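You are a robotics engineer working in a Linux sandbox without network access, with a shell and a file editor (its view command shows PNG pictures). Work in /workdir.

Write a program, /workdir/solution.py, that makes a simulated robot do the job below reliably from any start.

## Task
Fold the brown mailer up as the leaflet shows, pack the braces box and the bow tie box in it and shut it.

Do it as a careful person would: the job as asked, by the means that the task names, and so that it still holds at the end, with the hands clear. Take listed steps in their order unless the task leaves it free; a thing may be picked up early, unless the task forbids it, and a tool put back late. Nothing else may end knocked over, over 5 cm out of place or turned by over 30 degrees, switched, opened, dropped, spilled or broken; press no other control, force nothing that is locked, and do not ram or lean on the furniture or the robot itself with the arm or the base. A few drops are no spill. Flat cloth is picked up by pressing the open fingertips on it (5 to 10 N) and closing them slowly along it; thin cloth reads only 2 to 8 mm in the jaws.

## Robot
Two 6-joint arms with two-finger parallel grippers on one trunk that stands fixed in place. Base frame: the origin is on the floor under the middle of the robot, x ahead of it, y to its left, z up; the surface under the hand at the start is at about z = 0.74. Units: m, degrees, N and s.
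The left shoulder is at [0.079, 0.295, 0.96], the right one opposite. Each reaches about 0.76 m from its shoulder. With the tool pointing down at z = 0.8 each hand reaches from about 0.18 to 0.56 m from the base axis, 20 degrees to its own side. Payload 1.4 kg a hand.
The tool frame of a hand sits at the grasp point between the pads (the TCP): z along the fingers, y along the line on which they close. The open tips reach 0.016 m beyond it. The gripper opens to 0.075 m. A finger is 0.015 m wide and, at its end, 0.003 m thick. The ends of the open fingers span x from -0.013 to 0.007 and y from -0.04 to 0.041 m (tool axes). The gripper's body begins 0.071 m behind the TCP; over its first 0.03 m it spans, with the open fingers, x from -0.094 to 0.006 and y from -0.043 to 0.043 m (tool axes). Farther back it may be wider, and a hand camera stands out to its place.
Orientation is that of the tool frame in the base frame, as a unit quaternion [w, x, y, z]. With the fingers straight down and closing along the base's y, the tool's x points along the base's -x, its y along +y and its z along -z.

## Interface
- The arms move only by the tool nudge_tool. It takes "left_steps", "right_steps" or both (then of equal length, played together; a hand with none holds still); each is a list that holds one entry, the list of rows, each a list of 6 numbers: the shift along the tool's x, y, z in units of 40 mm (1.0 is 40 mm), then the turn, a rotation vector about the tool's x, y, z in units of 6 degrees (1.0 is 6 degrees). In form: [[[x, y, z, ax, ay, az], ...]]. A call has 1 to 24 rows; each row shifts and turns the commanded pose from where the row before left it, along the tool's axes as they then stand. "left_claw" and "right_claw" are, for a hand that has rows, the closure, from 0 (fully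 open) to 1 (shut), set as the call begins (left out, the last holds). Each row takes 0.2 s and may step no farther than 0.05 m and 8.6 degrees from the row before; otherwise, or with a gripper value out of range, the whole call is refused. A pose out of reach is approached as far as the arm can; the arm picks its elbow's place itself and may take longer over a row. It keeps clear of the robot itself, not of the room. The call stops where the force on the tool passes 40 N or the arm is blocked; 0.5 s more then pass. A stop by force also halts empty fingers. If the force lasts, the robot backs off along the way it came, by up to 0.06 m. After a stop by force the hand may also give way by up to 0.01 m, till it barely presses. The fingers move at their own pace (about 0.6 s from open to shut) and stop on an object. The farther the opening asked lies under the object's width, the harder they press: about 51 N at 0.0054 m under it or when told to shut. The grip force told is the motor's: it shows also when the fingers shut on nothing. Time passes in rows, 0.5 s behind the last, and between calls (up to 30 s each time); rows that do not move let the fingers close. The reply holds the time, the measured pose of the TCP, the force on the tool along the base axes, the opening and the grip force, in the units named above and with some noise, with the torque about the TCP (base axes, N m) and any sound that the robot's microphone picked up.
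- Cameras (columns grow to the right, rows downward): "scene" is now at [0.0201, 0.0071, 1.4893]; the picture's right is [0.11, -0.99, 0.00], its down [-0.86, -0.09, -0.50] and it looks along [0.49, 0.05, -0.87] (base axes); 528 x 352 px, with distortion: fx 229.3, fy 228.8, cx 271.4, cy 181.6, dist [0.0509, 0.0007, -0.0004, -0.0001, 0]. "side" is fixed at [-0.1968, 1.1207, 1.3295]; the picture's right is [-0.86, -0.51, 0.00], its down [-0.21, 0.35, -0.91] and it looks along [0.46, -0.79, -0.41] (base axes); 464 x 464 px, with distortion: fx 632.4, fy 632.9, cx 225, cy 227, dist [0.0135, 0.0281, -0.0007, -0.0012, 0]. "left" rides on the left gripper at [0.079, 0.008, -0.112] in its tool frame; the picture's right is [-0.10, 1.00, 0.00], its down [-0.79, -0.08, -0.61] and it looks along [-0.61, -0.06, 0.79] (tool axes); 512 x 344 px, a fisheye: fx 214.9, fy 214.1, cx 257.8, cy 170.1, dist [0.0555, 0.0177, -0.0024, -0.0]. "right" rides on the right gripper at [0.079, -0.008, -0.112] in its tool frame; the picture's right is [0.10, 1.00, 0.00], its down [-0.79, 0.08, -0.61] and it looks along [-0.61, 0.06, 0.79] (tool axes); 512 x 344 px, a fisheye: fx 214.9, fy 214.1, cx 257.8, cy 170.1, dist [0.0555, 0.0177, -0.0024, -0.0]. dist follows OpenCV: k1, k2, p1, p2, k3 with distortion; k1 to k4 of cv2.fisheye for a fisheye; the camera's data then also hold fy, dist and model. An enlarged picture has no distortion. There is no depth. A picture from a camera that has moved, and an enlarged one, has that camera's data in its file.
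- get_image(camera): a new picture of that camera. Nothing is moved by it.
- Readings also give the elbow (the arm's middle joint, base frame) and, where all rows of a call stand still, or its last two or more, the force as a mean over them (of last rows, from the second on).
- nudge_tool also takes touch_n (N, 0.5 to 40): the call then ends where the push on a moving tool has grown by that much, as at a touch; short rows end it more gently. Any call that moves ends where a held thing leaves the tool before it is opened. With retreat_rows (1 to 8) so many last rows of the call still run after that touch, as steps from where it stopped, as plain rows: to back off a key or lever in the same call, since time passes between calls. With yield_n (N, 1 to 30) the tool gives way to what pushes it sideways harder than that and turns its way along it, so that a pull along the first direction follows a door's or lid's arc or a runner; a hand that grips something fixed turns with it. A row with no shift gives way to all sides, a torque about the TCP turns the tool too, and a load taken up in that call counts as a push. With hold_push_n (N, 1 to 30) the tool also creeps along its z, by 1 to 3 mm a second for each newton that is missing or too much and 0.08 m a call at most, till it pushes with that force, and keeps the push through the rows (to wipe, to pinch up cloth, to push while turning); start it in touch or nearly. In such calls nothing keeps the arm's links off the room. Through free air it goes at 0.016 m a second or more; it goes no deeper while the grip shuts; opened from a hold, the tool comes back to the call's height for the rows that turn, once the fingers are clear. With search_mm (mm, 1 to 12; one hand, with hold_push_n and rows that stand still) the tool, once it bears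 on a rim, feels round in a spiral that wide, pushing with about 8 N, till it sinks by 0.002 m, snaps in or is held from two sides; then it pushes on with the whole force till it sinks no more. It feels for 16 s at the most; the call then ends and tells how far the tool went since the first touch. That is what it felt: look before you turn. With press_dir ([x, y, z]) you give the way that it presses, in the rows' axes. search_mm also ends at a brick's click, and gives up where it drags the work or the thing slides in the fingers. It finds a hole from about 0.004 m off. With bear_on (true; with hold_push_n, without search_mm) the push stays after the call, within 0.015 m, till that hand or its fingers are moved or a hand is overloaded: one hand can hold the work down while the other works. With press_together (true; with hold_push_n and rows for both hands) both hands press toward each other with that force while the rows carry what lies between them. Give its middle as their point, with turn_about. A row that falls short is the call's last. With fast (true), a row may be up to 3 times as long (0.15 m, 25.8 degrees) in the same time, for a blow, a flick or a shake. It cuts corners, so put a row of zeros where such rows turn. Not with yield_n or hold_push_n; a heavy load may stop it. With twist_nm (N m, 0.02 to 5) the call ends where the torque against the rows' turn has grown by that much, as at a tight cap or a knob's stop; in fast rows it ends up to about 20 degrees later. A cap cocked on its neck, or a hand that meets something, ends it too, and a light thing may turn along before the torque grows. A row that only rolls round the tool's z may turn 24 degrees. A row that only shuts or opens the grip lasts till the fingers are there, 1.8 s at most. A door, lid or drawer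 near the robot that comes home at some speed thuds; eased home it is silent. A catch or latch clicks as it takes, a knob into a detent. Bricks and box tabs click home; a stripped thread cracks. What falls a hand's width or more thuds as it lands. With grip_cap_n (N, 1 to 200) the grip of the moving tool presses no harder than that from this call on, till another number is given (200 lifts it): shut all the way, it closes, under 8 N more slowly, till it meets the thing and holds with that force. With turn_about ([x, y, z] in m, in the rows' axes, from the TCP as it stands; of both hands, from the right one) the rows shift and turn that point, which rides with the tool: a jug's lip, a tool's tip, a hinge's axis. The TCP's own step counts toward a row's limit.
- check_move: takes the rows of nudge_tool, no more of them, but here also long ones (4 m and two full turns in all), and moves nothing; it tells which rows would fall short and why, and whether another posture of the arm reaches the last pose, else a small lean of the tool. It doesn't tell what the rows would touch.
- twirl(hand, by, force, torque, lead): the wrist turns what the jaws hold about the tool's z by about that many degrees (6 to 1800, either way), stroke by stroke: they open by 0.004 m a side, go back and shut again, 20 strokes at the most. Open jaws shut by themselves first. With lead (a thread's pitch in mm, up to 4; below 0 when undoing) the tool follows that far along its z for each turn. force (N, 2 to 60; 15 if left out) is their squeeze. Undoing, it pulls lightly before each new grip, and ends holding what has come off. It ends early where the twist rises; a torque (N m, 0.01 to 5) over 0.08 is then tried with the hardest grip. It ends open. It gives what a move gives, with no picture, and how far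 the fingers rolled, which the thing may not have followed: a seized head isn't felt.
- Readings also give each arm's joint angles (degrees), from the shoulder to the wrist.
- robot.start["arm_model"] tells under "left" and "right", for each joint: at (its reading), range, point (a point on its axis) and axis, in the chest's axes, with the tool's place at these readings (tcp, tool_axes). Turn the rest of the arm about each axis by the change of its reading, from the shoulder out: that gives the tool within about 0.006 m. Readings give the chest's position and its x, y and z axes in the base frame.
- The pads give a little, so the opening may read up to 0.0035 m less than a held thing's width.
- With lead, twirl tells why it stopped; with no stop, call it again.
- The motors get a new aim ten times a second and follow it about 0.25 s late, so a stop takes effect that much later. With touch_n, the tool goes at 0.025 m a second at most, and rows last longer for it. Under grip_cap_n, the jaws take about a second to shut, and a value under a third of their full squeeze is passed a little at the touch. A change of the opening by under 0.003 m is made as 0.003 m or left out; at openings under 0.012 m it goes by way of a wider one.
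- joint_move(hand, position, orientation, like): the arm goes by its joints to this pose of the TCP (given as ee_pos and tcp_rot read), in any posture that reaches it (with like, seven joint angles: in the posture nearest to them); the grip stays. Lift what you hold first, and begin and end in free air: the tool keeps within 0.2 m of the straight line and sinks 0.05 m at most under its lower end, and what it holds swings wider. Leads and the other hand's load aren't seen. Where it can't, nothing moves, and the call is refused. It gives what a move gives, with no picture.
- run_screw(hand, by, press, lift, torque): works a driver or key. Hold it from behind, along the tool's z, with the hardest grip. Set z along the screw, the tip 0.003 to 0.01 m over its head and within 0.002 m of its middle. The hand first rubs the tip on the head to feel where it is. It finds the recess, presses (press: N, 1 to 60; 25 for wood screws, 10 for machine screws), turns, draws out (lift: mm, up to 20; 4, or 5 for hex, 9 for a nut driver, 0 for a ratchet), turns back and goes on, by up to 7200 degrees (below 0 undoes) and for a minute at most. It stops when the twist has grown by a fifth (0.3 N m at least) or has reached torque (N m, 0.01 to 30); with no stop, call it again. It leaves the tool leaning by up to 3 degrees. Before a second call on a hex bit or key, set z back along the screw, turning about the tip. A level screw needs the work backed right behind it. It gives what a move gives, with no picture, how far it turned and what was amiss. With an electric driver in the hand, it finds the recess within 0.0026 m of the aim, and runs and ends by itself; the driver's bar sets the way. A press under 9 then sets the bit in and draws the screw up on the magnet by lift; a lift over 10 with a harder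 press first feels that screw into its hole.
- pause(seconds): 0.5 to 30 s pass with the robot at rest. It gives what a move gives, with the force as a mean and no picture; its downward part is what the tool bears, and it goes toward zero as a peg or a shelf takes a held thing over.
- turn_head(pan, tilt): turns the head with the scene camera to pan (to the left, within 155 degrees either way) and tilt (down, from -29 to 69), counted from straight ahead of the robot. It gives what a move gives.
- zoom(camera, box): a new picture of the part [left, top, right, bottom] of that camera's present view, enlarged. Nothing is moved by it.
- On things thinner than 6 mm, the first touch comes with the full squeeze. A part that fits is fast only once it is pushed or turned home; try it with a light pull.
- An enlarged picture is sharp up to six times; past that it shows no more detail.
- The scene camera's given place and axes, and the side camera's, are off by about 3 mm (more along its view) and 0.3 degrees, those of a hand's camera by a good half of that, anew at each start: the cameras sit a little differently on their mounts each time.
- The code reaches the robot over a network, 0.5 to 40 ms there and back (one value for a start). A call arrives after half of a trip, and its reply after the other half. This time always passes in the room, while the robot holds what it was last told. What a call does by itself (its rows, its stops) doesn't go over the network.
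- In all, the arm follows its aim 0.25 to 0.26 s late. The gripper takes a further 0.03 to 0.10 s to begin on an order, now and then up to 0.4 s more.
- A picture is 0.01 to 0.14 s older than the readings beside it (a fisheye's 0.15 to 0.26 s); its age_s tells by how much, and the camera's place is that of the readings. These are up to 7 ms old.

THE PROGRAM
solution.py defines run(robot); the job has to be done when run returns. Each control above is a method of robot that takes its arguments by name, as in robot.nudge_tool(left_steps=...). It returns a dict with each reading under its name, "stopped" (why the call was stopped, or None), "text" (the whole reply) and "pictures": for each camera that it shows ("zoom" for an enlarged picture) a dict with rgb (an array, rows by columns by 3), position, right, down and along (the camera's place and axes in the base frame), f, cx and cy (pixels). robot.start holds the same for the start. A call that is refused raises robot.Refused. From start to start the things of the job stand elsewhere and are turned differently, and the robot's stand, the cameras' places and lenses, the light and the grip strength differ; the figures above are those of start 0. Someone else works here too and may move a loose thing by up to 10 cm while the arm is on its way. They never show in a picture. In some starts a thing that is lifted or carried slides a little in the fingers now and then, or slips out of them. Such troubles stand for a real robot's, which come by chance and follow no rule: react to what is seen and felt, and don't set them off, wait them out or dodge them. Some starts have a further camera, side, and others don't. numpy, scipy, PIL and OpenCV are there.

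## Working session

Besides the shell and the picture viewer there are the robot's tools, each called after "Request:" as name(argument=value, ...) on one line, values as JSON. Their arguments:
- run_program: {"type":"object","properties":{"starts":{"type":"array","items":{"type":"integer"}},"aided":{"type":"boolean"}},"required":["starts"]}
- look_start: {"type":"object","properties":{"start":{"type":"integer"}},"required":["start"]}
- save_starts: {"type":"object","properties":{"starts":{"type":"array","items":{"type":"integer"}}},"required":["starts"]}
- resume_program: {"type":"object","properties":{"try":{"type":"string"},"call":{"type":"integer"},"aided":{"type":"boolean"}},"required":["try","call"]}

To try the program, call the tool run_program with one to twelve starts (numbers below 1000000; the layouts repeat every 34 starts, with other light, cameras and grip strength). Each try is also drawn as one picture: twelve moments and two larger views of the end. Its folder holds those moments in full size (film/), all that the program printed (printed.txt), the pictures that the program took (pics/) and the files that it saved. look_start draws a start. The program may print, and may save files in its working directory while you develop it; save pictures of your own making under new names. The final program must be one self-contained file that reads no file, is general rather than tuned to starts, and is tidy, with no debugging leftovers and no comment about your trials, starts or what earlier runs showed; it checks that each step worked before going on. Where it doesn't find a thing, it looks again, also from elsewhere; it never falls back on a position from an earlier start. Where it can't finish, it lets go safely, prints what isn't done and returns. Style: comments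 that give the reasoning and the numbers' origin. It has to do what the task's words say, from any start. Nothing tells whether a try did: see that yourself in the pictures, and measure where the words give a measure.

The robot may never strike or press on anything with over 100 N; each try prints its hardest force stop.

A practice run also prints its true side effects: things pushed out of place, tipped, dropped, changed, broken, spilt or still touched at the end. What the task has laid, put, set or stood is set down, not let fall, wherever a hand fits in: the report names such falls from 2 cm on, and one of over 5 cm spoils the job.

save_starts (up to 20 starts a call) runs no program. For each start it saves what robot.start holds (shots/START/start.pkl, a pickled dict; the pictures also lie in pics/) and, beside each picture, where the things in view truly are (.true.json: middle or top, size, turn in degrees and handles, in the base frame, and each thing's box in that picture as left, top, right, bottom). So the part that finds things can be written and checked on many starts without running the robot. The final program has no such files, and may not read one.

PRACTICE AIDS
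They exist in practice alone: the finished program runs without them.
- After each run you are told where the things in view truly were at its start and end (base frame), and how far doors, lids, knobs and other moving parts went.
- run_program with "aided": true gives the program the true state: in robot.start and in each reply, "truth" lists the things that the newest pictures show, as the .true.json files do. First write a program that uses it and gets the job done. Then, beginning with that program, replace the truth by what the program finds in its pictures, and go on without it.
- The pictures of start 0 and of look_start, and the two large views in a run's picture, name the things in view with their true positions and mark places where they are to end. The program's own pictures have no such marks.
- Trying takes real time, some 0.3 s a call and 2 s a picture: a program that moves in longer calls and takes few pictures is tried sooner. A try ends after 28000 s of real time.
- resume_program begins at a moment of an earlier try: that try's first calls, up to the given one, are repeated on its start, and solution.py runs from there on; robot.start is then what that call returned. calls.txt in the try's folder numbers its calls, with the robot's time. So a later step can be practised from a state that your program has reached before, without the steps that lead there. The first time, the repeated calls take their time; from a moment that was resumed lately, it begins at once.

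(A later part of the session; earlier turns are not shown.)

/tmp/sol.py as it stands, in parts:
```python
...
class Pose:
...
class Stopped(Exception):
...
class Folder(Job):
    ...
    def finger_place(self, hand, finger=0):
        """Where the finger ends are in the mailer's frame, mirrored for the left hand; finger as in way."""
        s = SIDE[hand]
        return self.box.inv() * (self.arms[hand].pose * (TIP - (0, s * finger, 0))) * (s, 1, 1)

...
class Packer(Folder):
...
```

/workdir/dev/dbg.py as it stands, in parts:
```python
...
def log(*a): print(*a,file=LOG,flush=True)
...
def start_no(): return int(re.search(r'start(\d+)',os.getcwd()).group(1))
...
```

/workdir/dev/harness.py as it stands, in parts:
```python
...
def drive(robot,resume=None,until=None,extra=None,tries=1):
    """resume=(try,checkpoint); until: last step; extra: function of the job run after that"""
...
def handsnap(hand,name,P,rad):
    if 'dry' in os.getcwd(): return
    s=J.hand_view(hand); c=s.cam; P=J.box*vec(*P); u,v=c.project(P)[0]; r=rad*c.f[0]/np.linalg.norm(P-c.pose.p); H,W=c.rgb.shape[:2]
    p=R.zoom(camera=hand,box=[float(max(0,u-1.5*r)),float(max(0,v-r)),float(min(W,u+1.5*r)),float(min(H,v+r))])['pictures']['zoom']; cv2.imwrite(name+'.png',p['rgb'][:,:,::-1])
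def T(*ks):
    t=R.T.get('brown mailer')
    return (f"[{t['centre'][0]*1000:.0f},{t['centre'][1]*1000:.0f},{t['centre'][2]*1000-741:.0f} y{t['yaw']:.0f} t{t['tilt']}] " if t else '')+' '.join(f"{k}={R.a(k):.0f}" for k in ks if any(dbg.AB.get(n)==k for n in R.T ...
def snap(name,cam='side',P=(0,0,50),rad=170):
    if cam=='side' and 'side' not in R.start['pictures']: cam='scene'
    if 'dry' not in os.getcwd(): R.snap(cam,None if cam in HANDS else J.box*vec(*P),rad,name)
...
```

```bash
cd /workdir; sed -n '/== pack2/,$p' runs/089_start13/log.txt | cut -c1-220 | head -50; echo; sed -n '/== pack2/,$p' runs/089_start16/log.txt | cut -c1-220 | head -50; ls runs/089_start13 | head -50
```

```text
== pack2 call 586 t 951
  lit 94.3
  hold [ 91.4 -26.   57.4] [ 0.3  0.1 22.1]
  over [389,-13,0 y-90 t0] B=89 lid=47 tuck=85 rw=94 lw=92 F=90 [3.9 1.1 2. ]
   51 [389,-13,0 y-90 t0] B=89 lid=48 tuck=94 rw=94 lw=92 F=90 [1.1 0.4 2.6] 58 [1.2 2.4 0.4]
   51 [389,-13,0 y-90 t0] B=91 lid=49 tuck=113 rw=94 lw=92 F=90 [-2.9 -2.5  2. ] 44 [3.3 1.9 0.6]
   57 [389,-13,0 y-90 t0] B=91 lid=56 tuck=118 rw=94 lw=92 F=90 [1.6 0.7 1.1] 44 [1.8 1.3 2.8]
   64 [389,-13,0 y-90 t0] B=91 lid=64 tuck=118 rw=94 lw=92 F=90 [0.2 1.5 3.6] 44 [1.  2.3 4.2]
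   71 [389,-13,0 y-90 t0] B=91 lid=70 tuck=118 rw=94 lw=92 F=90 [-0.3 -0.2  3.7] 44 [0.7 1.7 3.2]
   76 [389,-13,0 y-90 t0] B=91 lid=71 tuck=108 rw=94 lw=92 F=90 [-3.5 -3.6  2.9] 50 [-3.1  0.6  0.2]
   80 [389,-13,0 y-90 t0] B=91 lid=75 tuck=101 rw=94 lw=92 F=90 [-1.2 -2.6  3.2] 56 [-6.8 -1.9  1. ]
   84 [389,-13,0 y-90 t0] B=91 lid=77 tuck=100 rw=94 lw=92 F=90 [ 2.2 -0.7  2.2] 71 [-11.9  -3.7   0.6]
   ~~ 602 nudge_tool [-2. 52. 26.] -1.0 achieve:106/close_lid:57/release:19/withdraw:176
   ~~ 603 joint_move [-116.  404.   56.] 73.0 achieve:106/close_lid:57/release:19/withdraw:177/rest:26
   ~~ 604 nudge_tool [-10. -10. -82.] 15.0 achieve:106/close_lid:58
  tucked [261,433,0 y-3 t0] B=91 lid=68 tuck=104 rw=88 lw=92 F=89
  track [394.3  -6.6 -89. ] [261,433,0 y-3 t0]  
  hold [  9.2 -50.9  46.2] [-0.5 -0.7 -0.2]
  pressed home [261,433,0 y-3 t0] B=91 lid=68 tuck=104 rw=88 lw=92 F=89
  end [261,433,0 y-3 t0] B=91 lid=68 tuck=104 rw=88 lw=92 F=89
  track [398.9  -3.2 -89.7] [261,433,0 y-3 t0]  lid=37/68
  lit 0.0
  grip 0.0 [104.7 -43.1  18.1] [261,433,0 y-3 t0] 
  track [389.9  -6.3 -88.9] [261,433,0 y-3 t0]  
  hold [124.  -32.8  26.7] [ 1.6 -0.3 -0.6]
  TROUBLE the hand slipped off the side wall []
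  track [393.6   1.3 -88.9] [261,433,0 y-3 t0]  lid=35/68
  lit 0.0
  hold [124.8 -34.   25.9] [-0.3  0.1  0.8]
  TROUBLE the hand slipped off the side wall []
  track [402.7   1.3 -88.9] [261,433,0 y-3 t0]  lid=35/68
  lit 0.0
STOPPED close it did not hold in 3 tries []

== pack2 call 579 t 938
  lit 94.8
  hold [ 90.  -22.   58.7] [-0.4 -0.2 22.5]
  over [389,3,0 y-89 t0] B=89 lid=48 tuck=85 rw=93 lw=94 F=90 [2.  1.7 2.3]
   51 [389,2,0 y-89 t0] B=89 lid=50 tuck=89 rw=93 lw=94 F=90 [-1.4  1.2  2.3] 58 [3.9 3.3 1.2]
   51 [389,2,0 y-89 t0] B=89 lid=51 tuck=108 rw=93 lw=94 F=90 [-0.7  1.4  6. ] 44 [5.8 3.1 1.4]
   57 [389,2,0 y-89 t0] B=89 lid=60 tuck=108 rw=93 lw=94 F=90 [0.1 1.8 4.5] 44 [5.7 3.4 4.3]
   64 [389,2,0 y-89 t0] B=89 lid=70 tuck=108 rw=93 lw=94 F=90 [-1.6 -0.8  4.5] 44 [4.5 3.7 7.2]
   71 [389,2,0 y-89 t0] B=89 lid=77 tuck=108 rw=93 lw=94 F=90 [-2.5 -0.8  4.9] 44 [2.6 3.9 7.2]
   76 [389,2,0 y-89 t0] B=89 lid=77 tuck=102 rw=93 lw=94 F=90 [-5.  -5.1  4.1] 49 [-2.8  1.1  4.2]
   80 [389,2,0 y-89 t0] B=90 lid=76 tuck=100 rw=93 lw=94 F=90 [-2.4 -4.1  2.1] 56 [-11.9  -4.9   0.9]
   84 [389,2,0 y-89 t0] B=91 lid=75 tuck=101 rw=93 lw=94 F=90 [ 0.4 -2.7  2.8] 70 [-17.5  -6.6   0.4]
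   ~~ 595 nudge_tool [-4. 54. 28.] -1.0 achieve:106/close_lid:57/release:19/withdraw:176
   ~~ 596 joint_move [-129.  393.   63.] 60.0 achieve:106/close_lid:57/release:19/withdraw:177/rest:26
   ~~ 597 nudge_tool [-24. -26. -31.] 24.0 achieve:106/close_lid:58
  tucked [232,423,60 y-5 t40] B=91 lid=74 tuck=101 rw=88 lw=94 F=89
  track [404.3   4.6 -90.5] [232,423,60 y-5 t40]  
  hold [ 16.5 -57.1  44.8] [-2.1 -2.2  0.3]
  pressed home [232,422,60 y-5 t40] B=91 lid=74 tuck=101 rw=88 lw=94 F=89
  end [232,422,60 y-5 t40] B=91 lid=74 tuck=101 rw=88 lw=94 F=89
  track [ 651.8 -104.1  -62.2] [232,422,60 y-5 t40]  lid=80/74
  lit 52.9
  grip 0.0 [ 79.6 -58.1   1.3] [232,422,60 y-5 t40] 
  track [392.8  -1.5 -90.6] [232,422,60 y-5 t40]  
  hold [121.6 -22.8  28.4] [-1.7  0.8  1.7]
  TROUBLE the hand slipped off the side wall []
  track [403.4  -1.7 -90.6] [232,422,60 y-5 t40]  lid=60/73
  lit 0.0
  grip 0.0 [109.  -47.   17.4] [232,422,60 y-5 t40] 
  track [389.9  -2.2 -90.6] [232,422,60 y-5 t40]  
  hold [121.4 -22.   28.2] [-3.   0.   1.6]
  TROUBLE the hand slipped off the side wall []
  track [395.5  -0.5 -90.4] [233,422,60 y-5 t40]  lid=35/73
  lit 0.0
STOPPED close it did not hold in 3 tries []
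calls.txt
ck_back.pkl
ck_calibrate.pkl
ck_cock.pkl
ck_ear_left_back.pkl
ck_ear_left_front.pkl
ck_ear_right_back.pkl
ck_ear_right_front.pkl
ck_front.pkl
ck_pack1.pkl
ck_pack2.pkl
ck_park1.pkl
ck_park2.pkl
ck_place.pkl
ck_recal.pkl
ck_side_left.pkl
ck_side_right.pkl
ck_start_back.pkl
ck_start_front.pkl
ck_survey.pkl
ck_tuck.pkl
ck_wing_left.pkl
ck_wing_right.pkl
d_006.pkl
d_060.pkl
d_098.pkl
d_150.pkl
d_183.pkl
d_196.pkl
d_217.pkl
d_238.pkl
d_251.pkl
d_267.pkl
d_279.pkl
d_294.pkl
d_308.pkl
d_328.pkl
d_341.pkl
d_356.pkl
d_376.pkl
d_435.pkl
d_445.pkl
d_495.pkl
d_515.pkl
d_536.pkl
d_555.pkl
d_571.pkl
d_586.pkl
d_607.pkl
d_615.pkl
```

```bash
cd /workdir; cat src/see.py src/mailer.py src/geom.py; cat dev/dbg.py
```

```text
from arm import *
from mailer import *
# ---
def ramp(value, zero, one):
    return np.clip((value - zero) / (one - zero), 0, 1)


def blur(image, width):
    return cv2.GaussianBlur(image, (0, 0), width)


class Camera:
    def __init__(self, picture):
        self.rgb, self.model, self.dist = picture["rgb"], picture.get("model"), picture.get("dist")
        self.f = vec(picture["f"], picture.get("fy", picture["f"]))
        self.centre = vec(picture["cx"], picture["cy"])
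        self.pose = Pose(1000 * np.asarray(picture["position"]),
                         square_up(np.c_[picture["right"], picture["down"], picture["along"]]))
        smooth = blur(self.rgb.astype(np.float32), 0.7) + 2
        red, self.green, blue = smooth.transpose(2, 0, 1)
        self.green_red, self.blue_red, blue_green = self.green / red, blue / red, blue / self.green
        # Ratios of channels do not change with the light. Green to red is about 0.5 on the table, 0.8 on the
        # card and 1.0 on white; blue to green is 0.7 on the card, 0.9 on white and 1.4 on the blue box.
        reddish = ramp(self.green_red, 0.68, 0.58)
        # Upright card is tinged red by the table, but stays yellower than it: by 0.3 in this measure.
        yellow = np.log(self.green_red) / 4 - np.log(blue_green)
        card = ramp(yellow - np.average(yellow, weights=reddish + 1e-6), 0.11, 0.21)
        self.table = reddish * (1 - card)
        bright = ramp(self.green / np.average(self.green, weights=self.table + 1e-6), 1.1, 1.5)
        self.looks_like = {"mailer": card, "braces box": (1 - reddish) * (1 - card) * ramp(blue_green, 0.78, 0.85) * bright,
                           "bow tie box": (1 - reddish) * ramp(blue_green, 1.02, 1.15)}

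    def project(self, points, pose=None):
        x, y, z = ((pose or self.pose).inv() * np.atleast_2d(points)).T
        d = self.dist
        if self.model == "fisheye":
            r = np.hypot(x, y) + 1e-9
            t = np.arctan2(r, z)
            k = t * np.polyval([d[3], d[2], d[1], d[0], 1], t * t) / r
            u, v = x * k, y * k
        else:
            u, v = x / np.maximum(z, 1), y / np.maximum(z, 1)
            if d is not None:
                r2 = u * u + v * v
                k = np.polyval([d[4], d[1], d[0], 1], r2)
                u, v = (u * k + 2 * d[2] * u * v + d[3] * (r2 + 2 * u * u),
                        v * k + d[2] * (r2 + 2 * v * v) + 2 * d[3] * u * v)
        return self.centre + self.f * np.c_[u, v]

    def inside(self, uv, border=4):
        return (uv > border).all(-1) & (uv < vec(*self.rgb.shape[1::-1]) - 1 - border).all(-1)

    def sample(self, image, uv):
        return map_coordinates(image, [uv[..., 1], uv[..., 0]], order=1, mode="nearest")

    def cover(self, shape, pose):
        """The share of each pixel that a shape, a list of convex solids, covers at this pose."""
        mask = np.zeros(self.green.shape, np.uint8)
        uv = np.clip(self.project(pose * np.vstack(shape)), -2000, 2000)
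        for part in np.split((16 * uv).astype(np.int32), np.cumsum([len(s) for s in shape[:-1]], dtype=int)):
            cv2.fillConvexPoly(mask, cv2.convexHull(part), 255, cv2.LINE_AA, 4)
        return mask.astype(np.float32) / 255

    def plan(self, image, height):
        """The picture laid out on a level plane, on the grid of PLAN."""
        uv = self.project(np.c_[PLAN.reshape(-1, 2), np.full(PLAN[..., 0].size, height)]).reshape(PLAN.shape)
        return self.sample(image, uv) * self.inside(uv, 1)

    def search(self, name, shape):
        """Where a flat thing lies: the place at which most of its top has its colour and most of its rim is table."""
        height, best = TABLE + shape[0][:, 2].max(), (0, None)
        own, table = self.plan(self.looks_like[name], height), self.plan(self.table, height)
        half = int(max(np.hypot(*s[:, :2].T).max() for s in shape) / GRID) + 7
        own, table = (np.pad(layer, half).astype(np.float32) for layer in (own, table))
        for yaw in range(0, 360 if len(shape) > 1 else 180, 6):
            top = np.zeros((2 * half + 1, 2 * half + 1), np.float32)
            for part in shape:
                cells = np.round((part @ rot(yaw * UP).T)[:, 1::-1] / GRID + half).astype(np.int32)
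                cv2.fillConvexPoly(top, cv2.convexHull(cells), 1)
            rim = cv2.dilate(top, np.ones((11, 11))) - cv2.dilate(top, np.ones((3, 3)))
            score = (cv2.matchTemplate(own - table / 4, top / top.sum(), cv2.TM_CCORR).clip(0)
                     * cv2.matchTemplate(table, rim / rim.sum(), cv2.TM_CCORR))
            if score.max() > best[0]:
                best = score.max(), on_table(*PLAN[np.unravel_index(score.argmax(), score.shape)], yaw)
        return best

    def fit(self, name, shape, guess):
        """The place near the guess at which a shape covers most of the thing's colour and least table."""
        gain, x = self.looks_like[name] - self.table, vec(*guess.p[:2], guess.yaw)
        for size in (1, 0.3):
            x = descend(lambda x: -np.vdot(gain, self.cover(shape, on_table(*x))), x, size * vec(6, 6, 4))
        return on_table(*x)


def descend(cost, x, steps):
    simplex = np.vstack([np.zeros(len(x)), np.eye(len(x))])
    return x + steps * minimize(lambda y: cost(x + steps * y), simplex[0], method="Nelder-Mead",
                                options=dict(initial_simplex=simplex, xatol=0.04, fatol=5)).x


class MailerFit:
    """Rates how well a folded mailer explains an enlarged, and so undistorted, picture from the head.

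    The outline should enclose the card's colour, each panel should be evenly lit, and the cut edges, which show
    the dashes of the corrugation, should be busy.
    """

    def __init__(self, cam, near, far):
        rows, columns = cam.green.shape
        self.cam = cam
        self.u = np.float32((np.arange(columns) - cam.centre[0]) / cam.f[0])
        self.v = np.float32((np.arange(rows) - cam.centre[1]) / cam.f[1])[:, None]
        ray = cam.pose.R @ np.stack(np.broadcast_arrays(self.u, self.v, 1), 1)
        x = cam.pose.p[0] + ray[:, 0] * (TABLE - cam.pose.p[2]) / ray[:, 2]
        clear = (x > near) & (x < far)
        # Paper and the room's floor are bluer than card by 0.2 or more in this measure. What else is brown beyond
        # the table's edge or on the leaflet counts half.
        card, blue = cam.looks_like["mailer"], np.log(cam.blue_red / cam.green_red)
        own = np.percentile(blue[card * (1 + clear) >= np.percentile(card * (1 + clear), 95)], 30)
        self.gain = card * ramp(blue - own, 0.2, 0.12) * (1 + clear) - 1.5
        light = np.log(cam.rgb.astype(np.float32).sum(2) + 24)
        self.shade = blur(light, 0.6)
        self.busy = ramp(blur(abs(self.shade - blur(light, 2)), 1), 0.03, 0.1)

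    def faces(self, folds, pose):
        """What each pixel shows: 0 for no card, 1 for a cut edge, and from 2 on the panels."""
        cam, poses = self.cam, panel_poses(folds)
        nearness, faces = np.zeros(cam.green.shape, np.float32), np.zeros(cam.green.shape, np.uint8)
        for number, (name, corners) in enumerate(CORNERS.items(), 2):
            frame = cam.pose.inv() * pose * poses[name]
            points, normal = frame * corners, frame.R[:, 2]
            uv = cam.centre + cam.f * points[:, :2] / points[:, 2:]
            (left, top), (right, bottom) = np.clip([uv.min(0), uv.max(0) + 2], 0, faces.shape[::-1]).astype(int)
            if left == right or top == bottom:
                continue
            window, uv = np.s_[top:bottom, left:right], np.int32(16 * (uv - (left, top)))
            face = np.s_[len(uv) // 2:] if normal @ points[0] < 0 else np.s_[:len(uv) // 2]
            mask = np.zeros_like(faces[window])
            cv2.fillConvexPoly(mask, cv2.convexHull(uv), 1, shift=4)
            cv2.fillConvexPoly(mask, uv[face], number, shift=4)
            # Over a plane, the inverse of the depth is linear in the picture's coordinates.
            a, b, c = np.float32(normal / (normal @ points[face][0]))
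            w = np.clip(a * self.u[left:right] + (b * self.v[top:bottom] + c), *np.float32(np.sort(1 / points[:, 2])[[0, -1]]))
            nearest = (w > nearness[window]) & (mask > 0)
            np.copyto(nearness[window], w, where=nearest)
            np.copyto(faces[window], mask, where=nearest)
        return faces

    def cost(self, folds, pose):
        faces = self.faces(folds, pose).ravel()
        seen = np.flatnonzero(faces)
        face, shade = faces[seen].astype(int), self.shade.ravel()[seen]
        off = (shade - (np.bincount(face, shade) / np.bincount(face).clip(1))[face]) / 0.2
        return -np.sum(self.gain.ravel()[seen] + np.where(face == 1, self.busy.ravel()[seen], 1 / (1 + off * off)))

    def shifted(self, folds, pose):
        """The pose slid to where its outline fits best, up to 100 px away."""
        cover = np.float32(self.faces(folds, pose) > 0)
        score = cv2.matchTemplate(np.pad(np.float32(self.gain + 0.5), 100), cover, cv2.TM_CCORR)
        row, column = np.unravel_index(score.argmax(), score.shape)
        per_mm = self.cam.project(pose.p + np.eye(3)[:2]) - self.cam.project(pose.p)
        return pose.shifted((*np.linalg.solve(per_mm.T, (column - 100, row - 100)), 0))

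    def measure(self, folds, pose, ranges):
        """The mailer's pose and crease angles; those in ranges are sought between the two angles given there."""
        creases = list(ranges)
        start = vec(*pose.p[:2], pose.yaw, *[folds.get(c, 0) for c in creases])

        def angles(x):
            return {crease: np.clip(a, *ranges[crease]) for crease, a in zip(creases, x[3:])}

        def cost(x):
            # A slight pull toward what is expected settles whatever the picture leaves open.
            return self.cost({**folds, **angles(x)}, on_table(*x[:3])) + 2 * abs(x - start).sum()

        poses = [pose] + [self.shifted(folds, pose * Pose(R=rot(turn * UP))) for turn in (0, -12, 12, -24, 24)]
        x = min((np.r_[p.p[:2], p.yaw, start[3:]] for p in poses), key=cost)
        x[:3] = descend(lambda place: cost(np.r_[place, x[3:]]), x[:3], vec(6, 6, 2))
        for size in (1, 0.5):
            for i, crease in enumerate(creases, 3):
                x = min([x] + [np.r_[x[:i], a, x[i + 1:]] for a in range(*ranges[crease], 5)], key=cost)
            x = descend(cost, x, size * vec(3, 3, 1, *[5] * len(creases)))
        return on_table(*x[:3]), angles(x)


GRID = 4
PLAN = np.stack(np.meshgrid(np.arange(100., 900, GRID), np.arange(-800., 800, GRID), indexing="ij"), -1)

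# The straight cuts of the blank's right half, front to back, and its floor slots.
CUTS = [[(11, -116.8), (89.8, -116.8)], [(89.8, -114.8), (116, -113), (141, -98.5), (141, -62.5)],
        [(141, -57.7), (154.3, -57.7)], [(154.3, -54), (218, -50.5), (218, -42)], [(218, -16), (218, 16)],
        [(218, 42), (218, 50.5), (154.3, 54)], [(154.3, 57.7), (141, 57.7)],
        [(141, 62.5), (141, 98.5), (116, 113), (91, 114.8)],
        [(95, 122), (110, 132), (122, 146), (133, 165), (133, 201), (82, 219), (82, 227)],
        [(77, 228), (77, 258)], [(55, 280), (0, 280)],
        [(84, 17.7), (84, 41.2)], [(88, 41.2), (88, 17.7)], [(84, -41.2), (84, -17.7)], [(88, -17.7), (88, -41.2)]]


def outline_samples(spacing=4):
    """Points on the flat blank's upper rim and the rim's direction there (card on the left)."""
    points, directions = [], []
    for cut in CUTS:
        for a, b in zip(np.array(cut[:-1], float), np.array(cut[1:], float)):
            length, d = np.linalg.norm(b - a), unit(b - a)
            for t in np.linspace(2, length - 2, max(2, int(length / spacing))):
                x, y = a + t * d
                points += [(x, y, CARD), (-x, y, CARD)]
                directions += [(d[0], d[1], 0), (d[0], -d[1], 0)]
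    return np.array(points), np.array(directions)


def find_rim(cam, uv, normal, reach):
    """Along each normal, the step from brown card to red table: its offset in px, and whether there is one."""
    t = np.arange(-reach - 3, reach + 3.01, 0.5)
    line = uv[:, None] + normal[:, None] * t[:, None]
    g, gr, br = (cam.sample(image, line) for image in (cam.green, cam.green_red, cam.blue_red))
    card = (gr > 0.68) & (gr < 0.97) & (br > 0.35) & (br < 0.8)
    drop = np.zeros_like(g)
    drop[:, 6:-6] = (g[:, 4:-8] - g[:, 8:-4]) / (g[:, 4:-8] + 10) * (
        card[:, :-12] & card[:, 2:-10] & ((gr[:, 12:] < 0.66) | (gr[:, 10:-2] < 0.66) | (g[:, 10:-2] < 0.55 * g[:, 2:-10])))
    red_beyond = np.cumsum((gr < 0.62)[:, ::-1], 1)[:, ::-1] > 0
    score = drop * red_beyond * np.exp(-0.25 * (t / reach) ** 2)
    i, k = np.arange(len(uv)), np.clip(score.argmax(1), 3, len(t) - 4)
    near = np.arange(-2, 3)
    w = np.maximum([g[i, k + j - 1] - g[i, k + j + 1] for j in near], 0) ** 2
    return t[k] + 0.5 * near @ w / (w.sum(0) + 1e-9), (score.max(1) > 0.1) & cam.inside(uv)


def nudged(pose, x):
    return Pose(pose.p + x[:3], rot(x[3:]) @ pose.R)


def locate_camera(cam, guess, reaches=(24, 16, 10, 6, 4, 3, 3), samples=outline_samples()):
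    """The camera's pose in the flat blank's frame, its information matrix and the counts of fitting and found rim points."""
    points, directions = samples
    x, prior = np.zeros(6), np.diag(1 / vec(10, 10, 10, 3.5, 3.5, 3.5) ** 2)
    for reach in reaches:
        pose = nudged(guess, x)
        uv = cam.project(points, pose)
        along = cam.project(points + directions, pose) - uv
        normal = np.c_[-along[:, 1], along[:, 0]] / np.linalg.norm(along, axis=1)[:, None]
        offset, found = find_rim(cam, uv, normal, reach)
        found &= (pose.inv() * points)[:, 2] > 20
        if found.sum() < 20:
            return guess, np.eye(6), 0, 0
        seen = (uv + normal * offset[:, None])[found]

        def misfit(x):
            return ((cam.project(points[found], nudged(guess, x)) - seen) * normal[found]).sum(1)

        for scale in (0.3, 0.3, 0.15, 0.15):
            r = misfit(x)
            J = np.array([(misfit(x + 0.01 * e) - r) / 0.01 for e in np.eye(6)]).T
            w = 1 / (1 + (r / (scale * reach)) ** 2)
            information = J.T @ (J * w[:, None])
            x = x - np.linalg.solve(information + 0.15 * reach * prior, J.T @ (w * r) + 0.15 * reach * prior @ x)
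    return nudged(guess, x), information, int((np.abs(misfit(x)) < 1).sum()), int(found.sum())


class Sight:
    """A hand camera's picture with the posture it was taken in."""

    def __init__(self, arm, picture):
        self.arm, self.cam, self.q, self.torque = arm, Camera(picture), arm.q, arm.weight_torque(arm.q)
        self.on_tool = arm.chain(arm.q)[0].inv() * self.cam.pose
        self.cam.pose = self.camera_pose(arm.error)

    def camera_pose(self, error):
        mount = Pose(self.on_tool.p + error[6:9], rot(error[9:12]) @ self.on_tool.R)
        return self.arm.true_pose(self.q, error, self.torque) * mount

    def match(self, blank):
        """Fits the flat blank's outline, starting over from turned guesses where the first does not hold."""
        guess, best = blank.inv() * self.camera_pose(self.arm.error), (None, None, 0, 0)
        for x in np.vstack([np.zeros(3), 3 * np.eye(3), -3 * np.eye(3)]):
            best = max(best, locate_camera(self.cam, nudged(guess, np.r_[0, 0, 0, x])), key=lambda fit: fit[2])
            if best[2] > max(100, 0.85 * best[3]):
                self.on_blank = best[0]
                noise = 0.25 * np.linalg.inv(best[1]) + np.diag(vec(.4, .4, .4, .08, .08, .08) ** 2)
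                self.weight = np.linalg.cholesky(np.linalg.inv(noise)).T
                return True
        return False

    def misfit(self, error, blank):
        expected = blank.inv() * self.camera_pose(error)
        return self.weight @ np.r_[self.on_blank.p - expected.p, rotvec(self.on_blank.R @ expected.R.T)]


def calibrate(arms, series):
    """Fits both arms' errors to series of pictures, each given as (sights, the blank's rough place then).

    Returns the blank's place in the last series and the mean squared misfit, which is about 1 for a good fit.
    """
    n, start = len(ERROR_MEAN), np.array([(*blank.p[:2], blank.yaw) for _, blank in series])

    def unpack(x):
        return ({h: ERROR_MEAN + ERROR_SPREAD * x[i * n:i * n + n] for i, h in enumerate(HANDS)},
                [on_table(*place) for place in start + 10 * x[2 * n:].reshape(-1, 3)])

    def misfit(x):
        errors, places = unpack(x)
        return np.concatenate([s.misfit(errors[s.arm.name], place) for (sights, _), place in zip(series, places) for s in sights] + [x])

    x = np.concatenate([(arms[h].error - ERROR_MEAN) / ERROR_SPREAD for h in HANDS] + [np.zeros(start.size)])
    for _ in range(6):
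        fit = least_squares(misfit, x, method="lm", xtol=1e-3, ftol=1e-3)
        errors, places = unpack(fit.x)
        # Six numbers of unit spread hardly ever add up to more than 7: such a picture was misread and is left out.
        rated = [(np.linalg.norm(s.misfit(errors[s.arm.name], place)), s, sights)
                 for (sights, _), place in zip(series, places) for s in sights]
        worst, sight, sights = max(rated, key=lambda r: r[0])
        if worst < 7:
            break
        sights.remove(sight)
    for h in HANDS:
        arms[h].error = errors[h]
    return places[-1], np.mean(fit.fun ** 2)
from geom import *
# ---
# The mailer as measured in pictures of the flat blank. Its frame: the origin lies under the middle of
# the floor, y runs toward the lid, x to the right. For each panel: the panel it hangs on, the way it
# runs from its crease, the crease's distance from the origin, and the outline. Only the right half is
# listed: a panel that spans the middle gives half its outline, the others have a mirrored twin.
CARD = 3.0
LAYOUT = {
    "floor": (None, None, 0, [(93.3, -56.5), (93.3, 56.5)]),
    "front": ("floor", (0, -1), 56.5, [(89.8, -116.8), (89.8, -56.5)]),
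    "back": ("floor", (0, 1), 56.5, [(89.8, 56.5), (89.8, 117.5)]),
    "lid": ("back", (0, 1), 117.5, [(82, 117.5), (82, 227.2)]),
    "tuck": ("lid", (0, 1), 227.2, [(77, 227.2), (77, 258), (74, 269), (66, 277), (55, 280)]),
    "front ear": ("front", (1, 0), 89.8, [(89.8, -114.8), (116, -113), (141, -98.5), (141, -62.5), (137.5, -58.8), (89.8, -58.8)]),
    "back ear": ("back", (1, 0), 89.8, [(89.8, 58.8), (137.5, 58.8), (141, 62.5), (141, 98.5), (116, 113), (89.8, 114.8)]),
    "wing": ("lid", (1, 0), 82, [(82, 119.5), (95, 122), (110, 132), (122, 146), (133, 165), (133, 201), (82, 219)]),
    "outer wall": ("floor", (1, 0), 93.3, [(93.3, -57.7), (154.3, -57.7), (154.3, 57.7), (93.3, 57.7)]),
    "wall top": ("outer wall", (1, 0), 154.3, [(154.3, -54), (161.1, -54), (161.1, 54), (154.3, 54)]),
    "inner wall": ("wall top", (1, 0), 161.1, [(161.1, -54), (218, -50.5), (218, 50.5), (161.1, 54)]),
}


def build_panels():
    """name -> (parent, a point on the crease, the crease's axis, the outline anticlockwise)."""
    panels = {}
    for name, (parent, way, distance, outline) in LAYOUT.items():
        way, right = vec(*way or (0, 1), 0), np.array(outline, float)
        left = right[::-1] * (-1, 1)
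        if way[0] == 0:
            halves = [(name, parent, way, np.vstack([right, left]))]
        else:
            halves = [(f"{hand} {name}", parent if parent in panels else f"{hand} {parent}", w, o)
                      for hand, w, o in (("right", way, right), ("left", -way, left))]
        for key, above, w, o in halves:
            panels[key] = (above, w * distance + UP * CARD / 2, np.cross(w, UP), o)
    return panels


PANELS = build_panels()


def panel_poses(folds):
    """Each panel's displacement from its flat place, for these crease angles (0 where left out)."""
    poses = {None: Pose()}
    for name, (parent, point, axis, _) in PANELS.items():
        poses[name] = poses[parent] * turn_about(point, axis * folds[name]) if folds.get(name) else poses[parent]
    return poses


def slab(outline, thickness):
    """Points round the lower and upper rim of a convex plate, close enough to follow a fisheye's bending."""
    outline = np.asarray(outline, float)
    rim = np.vstack([np.linspace(a, b, int(np.linalg.norm(b - a) / 40) + 1, endpoint=False)
                     for a, b in zip(outline, np.roll(outline, -1, 0))])
    return np.vstack([np.c_[rim, np.full(len(rim), z)] for z in (0, thickness)])


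PLATES = {name: slab(panel[3], CARD) for name, panel in PANELS.items()}
CORNERS = {name: np.array([(x, y, z) for z in (0, CARD) for x, y in panel[3]]) for name, panel in PANELS.items()}


def mailer_shape(folds):
    poses = panel_poses(folds)
    return [poses[name] * plate for name, plate in PLATES.items()]


# The two things to pack: length, width and height.
GOODS = {"braces box": (120, 52, 18), "bow tie box": (110, 55, 18)}


def goods_shape(name):
    length, width, height = GOODS[name]
    return [slab(np.array([(1, 1), (-1, 1), (-1, -1), (1, -1)]) * (length / 2, width / 2), height)]
import re
from contextlib import suppress
import numpy as np
import cv2
from scipy.ndimage import map_coordinates
from scipy.optimize import least_squares, minimize
from scipy.spatial.transform import Rotation

# Lengths are in mm and angles in degrees, except in the robot's own calls.
TABLE = 740.0
HANDS = ("left", "right")
UP = np.array([0.0, 0.0, 1.0])


def vec(*v):
    return np.array(v, float)


def unit(v):
    v = np.asarray(v, float)
    return v / np.linalg.norm(v)


def cos(a):
    return np.cos(np.radians(a))


def sin(a):
    return np.sin(np.radians(a))


def rot(v):
    """Rotation matrix of a rotation vector in degrees."""
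    return cv2.Rodrigues(np.radians(np.asarray(v, float)))[0]


def rotvec(R):
    return np.degrees(cv2.Rodrigues(np.ascontiguousarray(R))[0].ravel())


def square_up(M):
    U, _, V = np.linalg.svd(M)
    return U @ V


def axes(z, x):
    """The frame with this z whose x is nearest to the x given."""
    z = unit(z)
    x = unit(np.asarray(x, float) - z * np.dot(x, z))
    return np.c_[x, np.cross(z, x), z]


def wrap(a):
    return (a + 180) % 360 - 180


class Pose:
    def __init__(self, p=(0, 0, 0), R=np.eye(3)):
        self.p, self.R = np.array(p, float), np.array(R, float)

    def __mul__(self, other):
        if isinstance(other, Pose):
            return Pose(self.p + self.R @ other.p, self.R @ other.R)
        return self.p + np.asarray(other, float) @ self.R.T

    def inv(self):
        return Pose(-self.R.T @ self.p, self.R.T)

    def shifted(self, d):
        return Pose(self.p + d, self.R)

    def towards(self, other, t):
        return Pose(self.p + t * (other.p - self.p), self.R @ rot(t * rotvec(self.R.T @ other.R)))

    @property
    def yaw(self):
        return np.degrees(np.arctan2(self.R[1, 0], self.R[0, 0]))


def on_table(x, y, yaw):
    return Pose((x, y, TABLE), rot((0, 0, yaw)))


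def turn_about(point, v):
    R = rot(v)
    return Pose(point - R @ np.asarray(point, float), R)
import sys,os,json,pickle,re; sys.path.insert(0,'/workdir/src')
from see import *
np.set_printoptions(precision=1,suppress=True,linewidth=200)
LOG=open('log.txt','w')
def log(*a): print(*a,file=LOG,flush=True)
AB={'front wall':'F','back wall':'B','lid':'lid','tuck flap':'tuck'}
for s_,c_ in (('left','l'),('right','r')):
    for n_,a_ in (('front ear','fe'),('back ear','be'),('outer wall','o'),('wall top','t'),('inner wall','i'),('lid wing','w')): AB[s_+' '+n_]=c_+a_
class Spy:
    """wraps the robot: keeps truth, logs odd replies"""
    watch=True
    def __init__(s,r):
        s.r=r; s.start={**pickle.load(open(f'/workdir/shots/{start_no()%34}/start.pkl','rb')),**r.start} if 'arm_model' not in r.start else r.start; s.Refused=r.Refused; s.n=0; s.T={}; s.seen=[]; s.note(r.start); s.cams={}; s.last=r.start
    def note(s,r):
        if 'truth' in r:
            s.seen=[t['name'].replace('brown mailer ','') for t in r['truth']]
            s.T.update(zip(s.seen,r['truth']))
    def __getattr__(s,name):
        def f(**k):
            b=s.T.get('brown mailer'); s.n+=1; r=getattr(s.r,name)(**k); s.note(r); c=s.T.get('brown mailer')
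            if b and c and s.watch:
                d=1000*(np.array(c['centre'])-b['centre'])
                if np.linalg.norm(d)>4 or abs(wrap(c['yaw']-b['yaw']))>2:
                    import inspect; log('   ~~',s.n,name,d.round(),c['yaw']-b['yaw'],'/'.join(f'{f.function}:{f.lineno}' for f in inspect.stack()[::-1] if f.filename.endswith(('job.py','fold.py','pack.py')) and f.function!='go'))
            if name in('nudge_tool','joint_move','pause'):
                s.last=r
                ex=[l for l in r['text'].split('\n') if l.strip() and not l.startswith(('time','left_','right_','chest','head','left joints','right joints','stops so far'))]
                if 'held thing' in (r['stopped'] or '') and len(ex)<2: return r
                if ex or r['stopped']: log('   >>',s.n,(r['stopped'] or '')[:70],[e[:90] for e in ex if not e.startswith('stopped')])
            return r
        return f
    def A(s,*ks):
        d={AB[n]:s.T[n]['now'] for n in s.seen if n in AB}
        return ' '.join(f"{k}={d[k]:.0f}" if k in d else k+'=?' for k in (ks or sorted(d)))
    def a(s,k):
        return [s.T[n]['now'] for n in s.T if AB.get(n)==k][0]
    def box(s):
        t=s.T['brown mailer']; return f"c={np.array(t['centre'])*1000} yaw={t['yaw']} tilt={t['tilt']}"
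    def snap(s,cam,P=None,rad=150,name=None):
        if cam not in s.cams or P is None or cam in HANDS: p=s.get_image(camera=cam)['pictures'][cam]; s.cams[cam]=Camera(p)
        if P is not None:
            c=s.cams[cam]; u,v=c.project(P)[0]; r=rad*c.f[0]/np.linalg.norm(P-c.pose.p); H,W=c.rgb.shape[:2]; w=r*W/H
            p=s.zoom(camera=cam,box=[float(max(0,u-w)),float(max(0,v-r)),float(min(W,u+w)),float(min(H,v+r))])['pictures']['zoom']
        if name: cv2.imwrite(name+'.png',p['rgb'][:,:,::-1])
        return p
def start_no(): return int(re.search(r'start(\d+)',os.getcwd()).group(1))
DOWN=np.diag([-1.,1,-1])
def rest(h): return Pose((300,420*(1 if h=='left' else -1),1000),DOWN)
def views(arm,B,n=8):
    C=[]
    for dx,dy in ((-60,60),(40,60),(-60,-40),(40,-40),(0,0)):
        for yaw in range(-160,161,40):
            for tilt in ((0,0),(0,35),(35,0),(-35,0),(0,-25)):
                R=rot((0,0,yaw))@DOWN@rot((*tilt,0)); P=Pose(B.p+(dx,dy*arm.side,110),R)
                c=P*(79,0,-112); al=R@(-0.61,0,0.79)
                if al[2]>-0.55 or np.linalg.norm(c+al*(TABLE-c[2])/al[2]-B*(0,30,0))>120 or (P*(-44,0,-190))[0]<240: continue
                q,miss=arm.joints_for(P,arm.first_guess(P))
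                if miss<1 and arm.margin(q)>8: C.append((q,P))
    Q=np.array([c[0] for c in C])*(2,2,2,1,1,.5); I=[int(np.argmin(np.linalg.norm(Q-Q.mean(0),axis=1)))]
    while len(I)<n: I.append(int(np.argmax(np.linalg.norm(Q[:,None]-Q[I],axis=2).min(1))))
    return [C[i][1] for i in sorted(I,key=lambda i:C[i][0][5])]
def setup(robot):
    r=Spy(robot); H=Hands(r); f=f'/workdir/dev/cal{start_no()}.pkl'
    for h in HANDS: H.jump(h,rest(h))
    if 'dry' in os.getcwd() and not os.path.exists(f):
        t=r.T['brown mailer']; return r,H,on_table(t['centre'][0]*1000,t['centre'][1]*1000,t['yaw'])
    if not os.path.exists(f):
        t=r.T['brown mailer']; B=on_table(t['centre'][0]*1000,t['centre'][1]*1000,t['yaw']); S=[]
        for h in HANDS:
            for P in views(H.arms[h],B):
                H.jump(h,P); H.call('pause',seconds=0.5); s=Sight(H.arms[h],H.call('get_image',camera=h)['pictures'][h])
                if s.match(B): S.append(s)
            H.jump(h,rest(h))
        B,cost=calibrate(H.arms,S,B); log('cal',len(S),cost,B.p,B.yaw)
        pickle.dump(({h:H.arms[h].error for h in HANDS},B),open(f,'wb'))
    e,B=pickle.load(open(f,'rb'))
    for h in HANDS: H.arms[h].error=e[h]; H.jump(h,rest(h))
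    return r,H,B
TIP=vec(1.5,0,16)
def at(B,p,z,x,off=TIP):
    R=B.R@axes(z,x); return Pose(B*p-R@vec(*off),R)
def where(H,h,B,off=TIP): return B.inv()*(H.arms[h].pose*vec(*off))
```

```bash
cd /workdir; ls runs/089_start13/film runs/089_start13/*.png; sed -n '596,604p' runs/089_start13/calls.txt | cut -c1-300; cat runs/089_start13/printed.txt | tail -30 | cut -c1-250
```

```text
runs/089_start13/film.png

runs/089_start13/film:
00_0s.png
01_28s.png
02_67s.png
03_110s.png
04_169s.png
05_264s.png
06_372s.png
07_488s.png
08_611s.png
09_754s.png
10_895s.png
11_1047s.png
596 970.2 s nudge_tool
597 971.1 s nudge_tool
598 972.1 s nudge_tool
599 973.8 s nudge_tool
600 975.0 s nudge_tool
601 976.1 s nudge_tool
602 979.1 s nudge_tool
603 980.3 s joint_move
604 981.2 s nudge_tool
```

```bash
cd /workdir; sed -n '/== calibrate/,$p' runs/089_start18/log.txt | cut -c1-220 | head -40; echo; sed -n '/== calibrate/,$p' runs/089_start10/log.txt | cut -c1-220 | head -50
```

```text
== calibrate call 62 t 50
  near by braces box 0.76 [235.9 565.9   0. ] 67
  locate braces box 0.92 [ 448. -344.  740.]
  near by braces box 0.76 [238.6 565.3   0. ] 67
  locate braces box 0.92 [ 448. -344.  740.]
  near by braces box 0.75 [237.6 562.4   0. ] 66
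  locate braces box 0.92 [ 448. -344.  740.]
  near by braces box 0.75 [238.6 562.7   0. ] 67
  locate braces box 0.92 [ 448. -344.  740.]
  near by braces box 0.74 [233.3 563.9   0. ] 67
  locate braces box 0.93 [ 448. -340.  740.]
STOPPED park1 the braces box could not be picked up ['park:351']

== calibrate call 62 t 48
== park1 call 62 t 48
  locate bow tie box 0.71 [732. 368. 740.]
STOPPED park2 the left hand cannot reach there ['park:351', 'pick:278', 'draw_nearer:308', 'slide:200', 'move:176']
```

```bash
cd /workdir; for s in 12 14 15 17 20 33; do echo "[$s]"; sed -n '/== pack2/,$p' runs/089_start$s/log.txt | grep -E 'hold \[ [89]|^   (76|84)|tucked' | cut -c1-150; done; ls shots/13/pics shots/16/pics 2>/dev/null | head -20; cat solution.py
```

```text
[12]
  hold [ 91.  -26.8  58.1] [ 0.5 -2.2 22.8]
   76 [389,-3,0 y-91 t0] B=91 lid=74 tuck=106 rw=92 lw=94 F=90 [-3.9 -3.1  3. ] 49 [-2.1  1.3  2.3]
   84 [389,-3,0 y-91 t0] B=91 lid=76 tuck=101 rw=92 lw=94 F=90 [-0.3 -3.4  3.2] 71 [-13.   -3.4  -0.3]
  tucked [382,-3,0 y-91 t0] B=91 lid=72 tuck=102 rw=92 lw=94 F=89
[14]
  hold [ 90.5 -25.1  57.9] [ 0.6 -0.5 21.4]
   76 [394,-3,0 y-90 t0] B=91 lid=77 tuck=102 rw=92 lw=94 F=90 [-4.9 -3.8  3.7] 49 [-3.1  1.4  3.4]
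   84 [394,-3,0 y-90 t0] B=90 lid=75 tuck=101 rw=92 lw=94 F=90 [ 1.1 -1.1  2.9] 70 [-16.1  -5.3  -0.2]
  tucked [383,-6,0 y-91 t0] B=91 lid=74 tuck=101 rw=92 lw=93 F=89
[15]
  hold [ 91.  -25.6  57.5] [-0.3 -0.7 22.5]
   76 [386,-8,0 y-91 t0] B=91 lid=75 tuck=101 rw=94 lw=94 F=89 [-4.3 -2.5  3.3] 50 [-3.3  0.8  2.2]
   84 [386,-8,0 y-91 t0] B=91 lid=75 tuck=101 rw=94 lw=94 F=89 [-0.2 -1.5  1.9] 70 [-13.8  -4.8  -0.4]
  tucked [378,-9,0 y-92 t0] B=91 lid=75 tuck=101 rw=94 lw=94 F=89
[17]
  hold [ 90.3 -23.1  59.2] [-0.6  1.6 24.9]
   76 [383,11,0 y-90 t0] B=91 lid=74 tuck=103 rw=94 lw=93 F=90 [-0.2  0.2  2.7] 50 [-2.2  1.3  3.7]
   84 [383,11,0 y-90 t0] B=91 lid=77 tuck=100 rw=94 lw=93 F=90 [ 1.1 -0.6  3.3] 70 [-11.   -4.6   0.4]
  tucked [375,9,0 y-90 t0] B=91 lid=78 tuck=100 rw=94 lw=93 F=89
[20]
  hold [ 91.2 -26.   57.2] [-0.2 -0.3 22.7]
   76 [394,-1,0 y-89 t0] B=91 lid=74 tuck=104 rw=93 lw=93 F=90 [-4.6 -3.2  3.1] 49 [-3.2  1.   3.2]
   84 [394,-1,0 y-89 t0] B=91 lid=75 tuck=101 rw=93 lw=93 F=90 [ 0.8 -1.9  2.6] 70 [-11.5  -5.1  -0.4]
  tucked [389,-3,0 y-90 t0] B=91 lid=65 tuck=104 rw=93 lw=92 F=89
[33]
  hold [ 90.4 -23.7  59. ] [-0.3  2.5 25.4]
   76 [380,-1,0 y-90 t0] B=91 lid=75 tuck=102 rw=94 lw=95 F=90 [-4.2 -3.2  3.3] 49 [-3.6  1.   2.9]
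   84 [380,-1,0 y-90 t0] B=91 lid=76 tuck=101 rw=94 lw=95 F=90 [ 0.3 -2.3  2. ] 71 [-12.6  -6.2  -0.3]
  tucked [372,-3,0 y-90 t0] B=91 lid=75 tuck=101 rw=94 lw=95 F=89
shots/13/pics:
000_left.json
000_left.png
000_left.true.json
000_right.json
000_right.png
000_right.true.json
000_scene.json
000_scene.png
000_scene.true.json
000_side.json
000_side.png
000_side.true.json

shots/16/pics:
000_left.json
000_left.png
000_left.true.json
000_right.json
000_right.png
import sys; sys.path[:0]=['/workdir/dev']
from harness import *
def run(robot): drive(robot,tries=3)
```

```bash
cd /workdir; cat > solution.py <<'E'
import sys; sys.path[:0]=['/workdir/dev']
from harness import *
def rel(self,hand):
    if hand=='left':
        snap('s_0',P=(-85,-20,60),rad=70); snap('s_0s','scene',P=(-85,-20,60),rad=70); handsnap('left','s_0h',(-88,-22,62),45)
        a=self.arms[hand]; log('before',self.finger_place(hand),a.force,a.gap,T('lid','lw','lo','lt','li'))
        self.go(hand,a.aim); log('relaxed',self.finger_place(hand),a.force,a.gap,T('lid','lw','lo','lt','li'))
        for k in range(4):
            self.go(hand,a.aim*Pose((0,0,-6))); log('back',self.finger_place(hand),a.force,a.gap,T('lid','lw','lo','lt','li'))
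        snap('s_1',P=(-85,-20,60),rad=70); snap('s_1s','scene',P=(-85,-20,60),rad=70); handsnap('left','s_1h',(-88,-22,62),45)
        raise Stopped('x')
Packer.release=rel
def run(robot): drive(robot,resume=(f'089_start{start_no()}','pack2'),tries=1)
E
```

```text
(no output)
```

Request:
resume_program(try="089_start13", call=586, aided=true)

```text
start 13: the program ran to its end; ended at 998 s after 47 calls; force stops 1, the hardest at 40 N; side effects: none; picture: runs/090_start13/film.png
truly, at the start (base frame, m): brown mailer middle [0.411, 0.033, 0.741], turned -51.0 degrees; braces box middle [0.394, -0.361, 0.749], turned 109.0 degrees; brown mailer inside top [0.414, 0.036, 0.743], turned -51.0 degrees; bow tie box middle [0.447, 0.335, 0.749], turned 75.0 degrees; brown mailer left wall top middle [0.312, 0.156, 0.741], turned to 0.0 degrees (shut 90.0, open 0.0); brown mailer left outer wall middle [0.333, 0.13, 0.741], turned to -0.0 degrees (shut 90.0, open 0.0); brown mailer left inner wall middle [0.291, 0.182, 0.741], turned to 0.0 degrees (shut 90.0, open 0.0); brown mailer left front ear middle [0.272, 0.069, 0.741], turned to -0.0 degrees (shut 90.0, open 0.0); brown mailer left back ear middle [0.406, 0.176, 0.741], turned to 0.0 degrees (shut 90.0, open 0.0); brown mailer front wall middle [0.343, -0.021, 0.741], turned to 0.0 degrees (shut 90.0, open 0.0); brown mailer right front ear middle [0.416, -0.11, 0.741], turned to -0.0 degrees (shut 90.0, open 0.0); brown mailer back wall middle [0.479, 0.088, 0.741], turned to -0.0 degrees (shut 90.0, open 0.0); brown mailer left lid wing middle [0.48, 0.223, 0.741], turned to 0.0 degrees (shut 90.0, open 0.0); brown mailer right outer wall middle [0.488, -0.064, 0.741], turned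 to -0.0 degrees (shut 90.0, open 0.0); brown mailer lid middle [0.545, 0.141, 0.741], turned to -0.0 degrees (shut 90.0, open 0.0); brown mailer right wall top middle [0.51, -0.09, 0.741], turned to 0.0 degrees (shut 90.0, open 0.0)
truly, at the end (base frame, m): brown mailer middle [0.335, 0.196, 0.741], turned -70.0 degrees; braces box middle [0.367, 0.188, 0.752], turned -71.0 degrees; brown mailer inside top [0.339, 0.198, 0.743], turned -70.0 degrees; bow tie box middle [0.364, 0.187, 0.77], turned -67.0 degrees; brown mailer left wall top middle [0.305, 0.281, 0.803], turned to 82.3 degrees (shut 90.0, open 0.0); brown mailer left lid wing middle [0.305, 0.271, 0.79], turned to 92.1 degrees (shut 90.0, open 0.0); brown mailer left back ear middle [0.334, 0.291, 0.77], turned to 89.5 degrees (shut 90.0, open 0.0); brown mailer left outer wall middle [0.304, 0.284, 0.772], turned to 89.6 degrees (shut 90.0, open 0.0); brown mailer left inner wall middle [0.306, 0.277, 0.773], turned to 97.0 degrees (shut 90.0, open 0.0); brown mailer left front ear middle [0.275, 0.27, 0.771], turned to 89.5 degrees (shut 90.0, open 0.0); brown mailer lid middle [0.337, 0.197, 0.812], turned to 78.9 degrees (shut 90.0, open 0.0); brown mailer back wall middle [0.388, 0.215, 0.772], turned to 90.8 degrees (shut 90.0, open 0.0); brown mailer tuck flap middle [0.285, 0.178, 0.795], turned to 98.6 degrees (shut 90.0, open 0.0); brown mailer front wall middle [0.282, 0.177, 0.772], turned to 89.4 degrees (shut 90.0, open 0.0); brown mailer right wall top middle [0.366, 0.111, 0.803], turned to 83.8 degrees (shut 90.0, open 0.0); brown mailer right lid wing middle [0.36, 0.117, 0.79], turned to 88.6 degrees (shut 90.0, open 0.0)
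truly, parts that move: brown mailer left wall top turns from 90 (shut) to 0 (open) degrees: 0 at the start, 0 to 98.7 on the way, 82.3 at the end; brown mailer left outer wall turns from 90 (shut) to 0 (open) degrees: -0 at the start, -0.1 to 90.4 on the way, 89.6 at the end; brown mailer left inner wall turns from 90 (shut) to 0 (open) degrees: 0 at the start, -0.1 to 109 on the way, 97 at the end; brown mailer left front ear turns from 90 (shut) to 0 (open) degrees: -0 at the start, -13.4 to 147 on the way, 89.5 at the end; brown mailer left back ear turns from 90 (shut) to 0 (open) degrees: 0 at the start, -48.1 to 147.7 on the way, 89.5 at the end; brown mailer front wall turns from 90 (shut) to 0 (open) degrees: 0 at the start, 0 to 144.2 on the way, 89.4 at the end; brown mailer right front ear turns from 90 (shut) to 0 (open) degrees: -0 at the start, -21.7 to 146.8 on the way, 89.5 at the end; brown mailer back wall turns from 90 (shut) to 0 (open) degrees: -0 at the start, -0.5 to 153.7 on the way, 90.8 at the end
```

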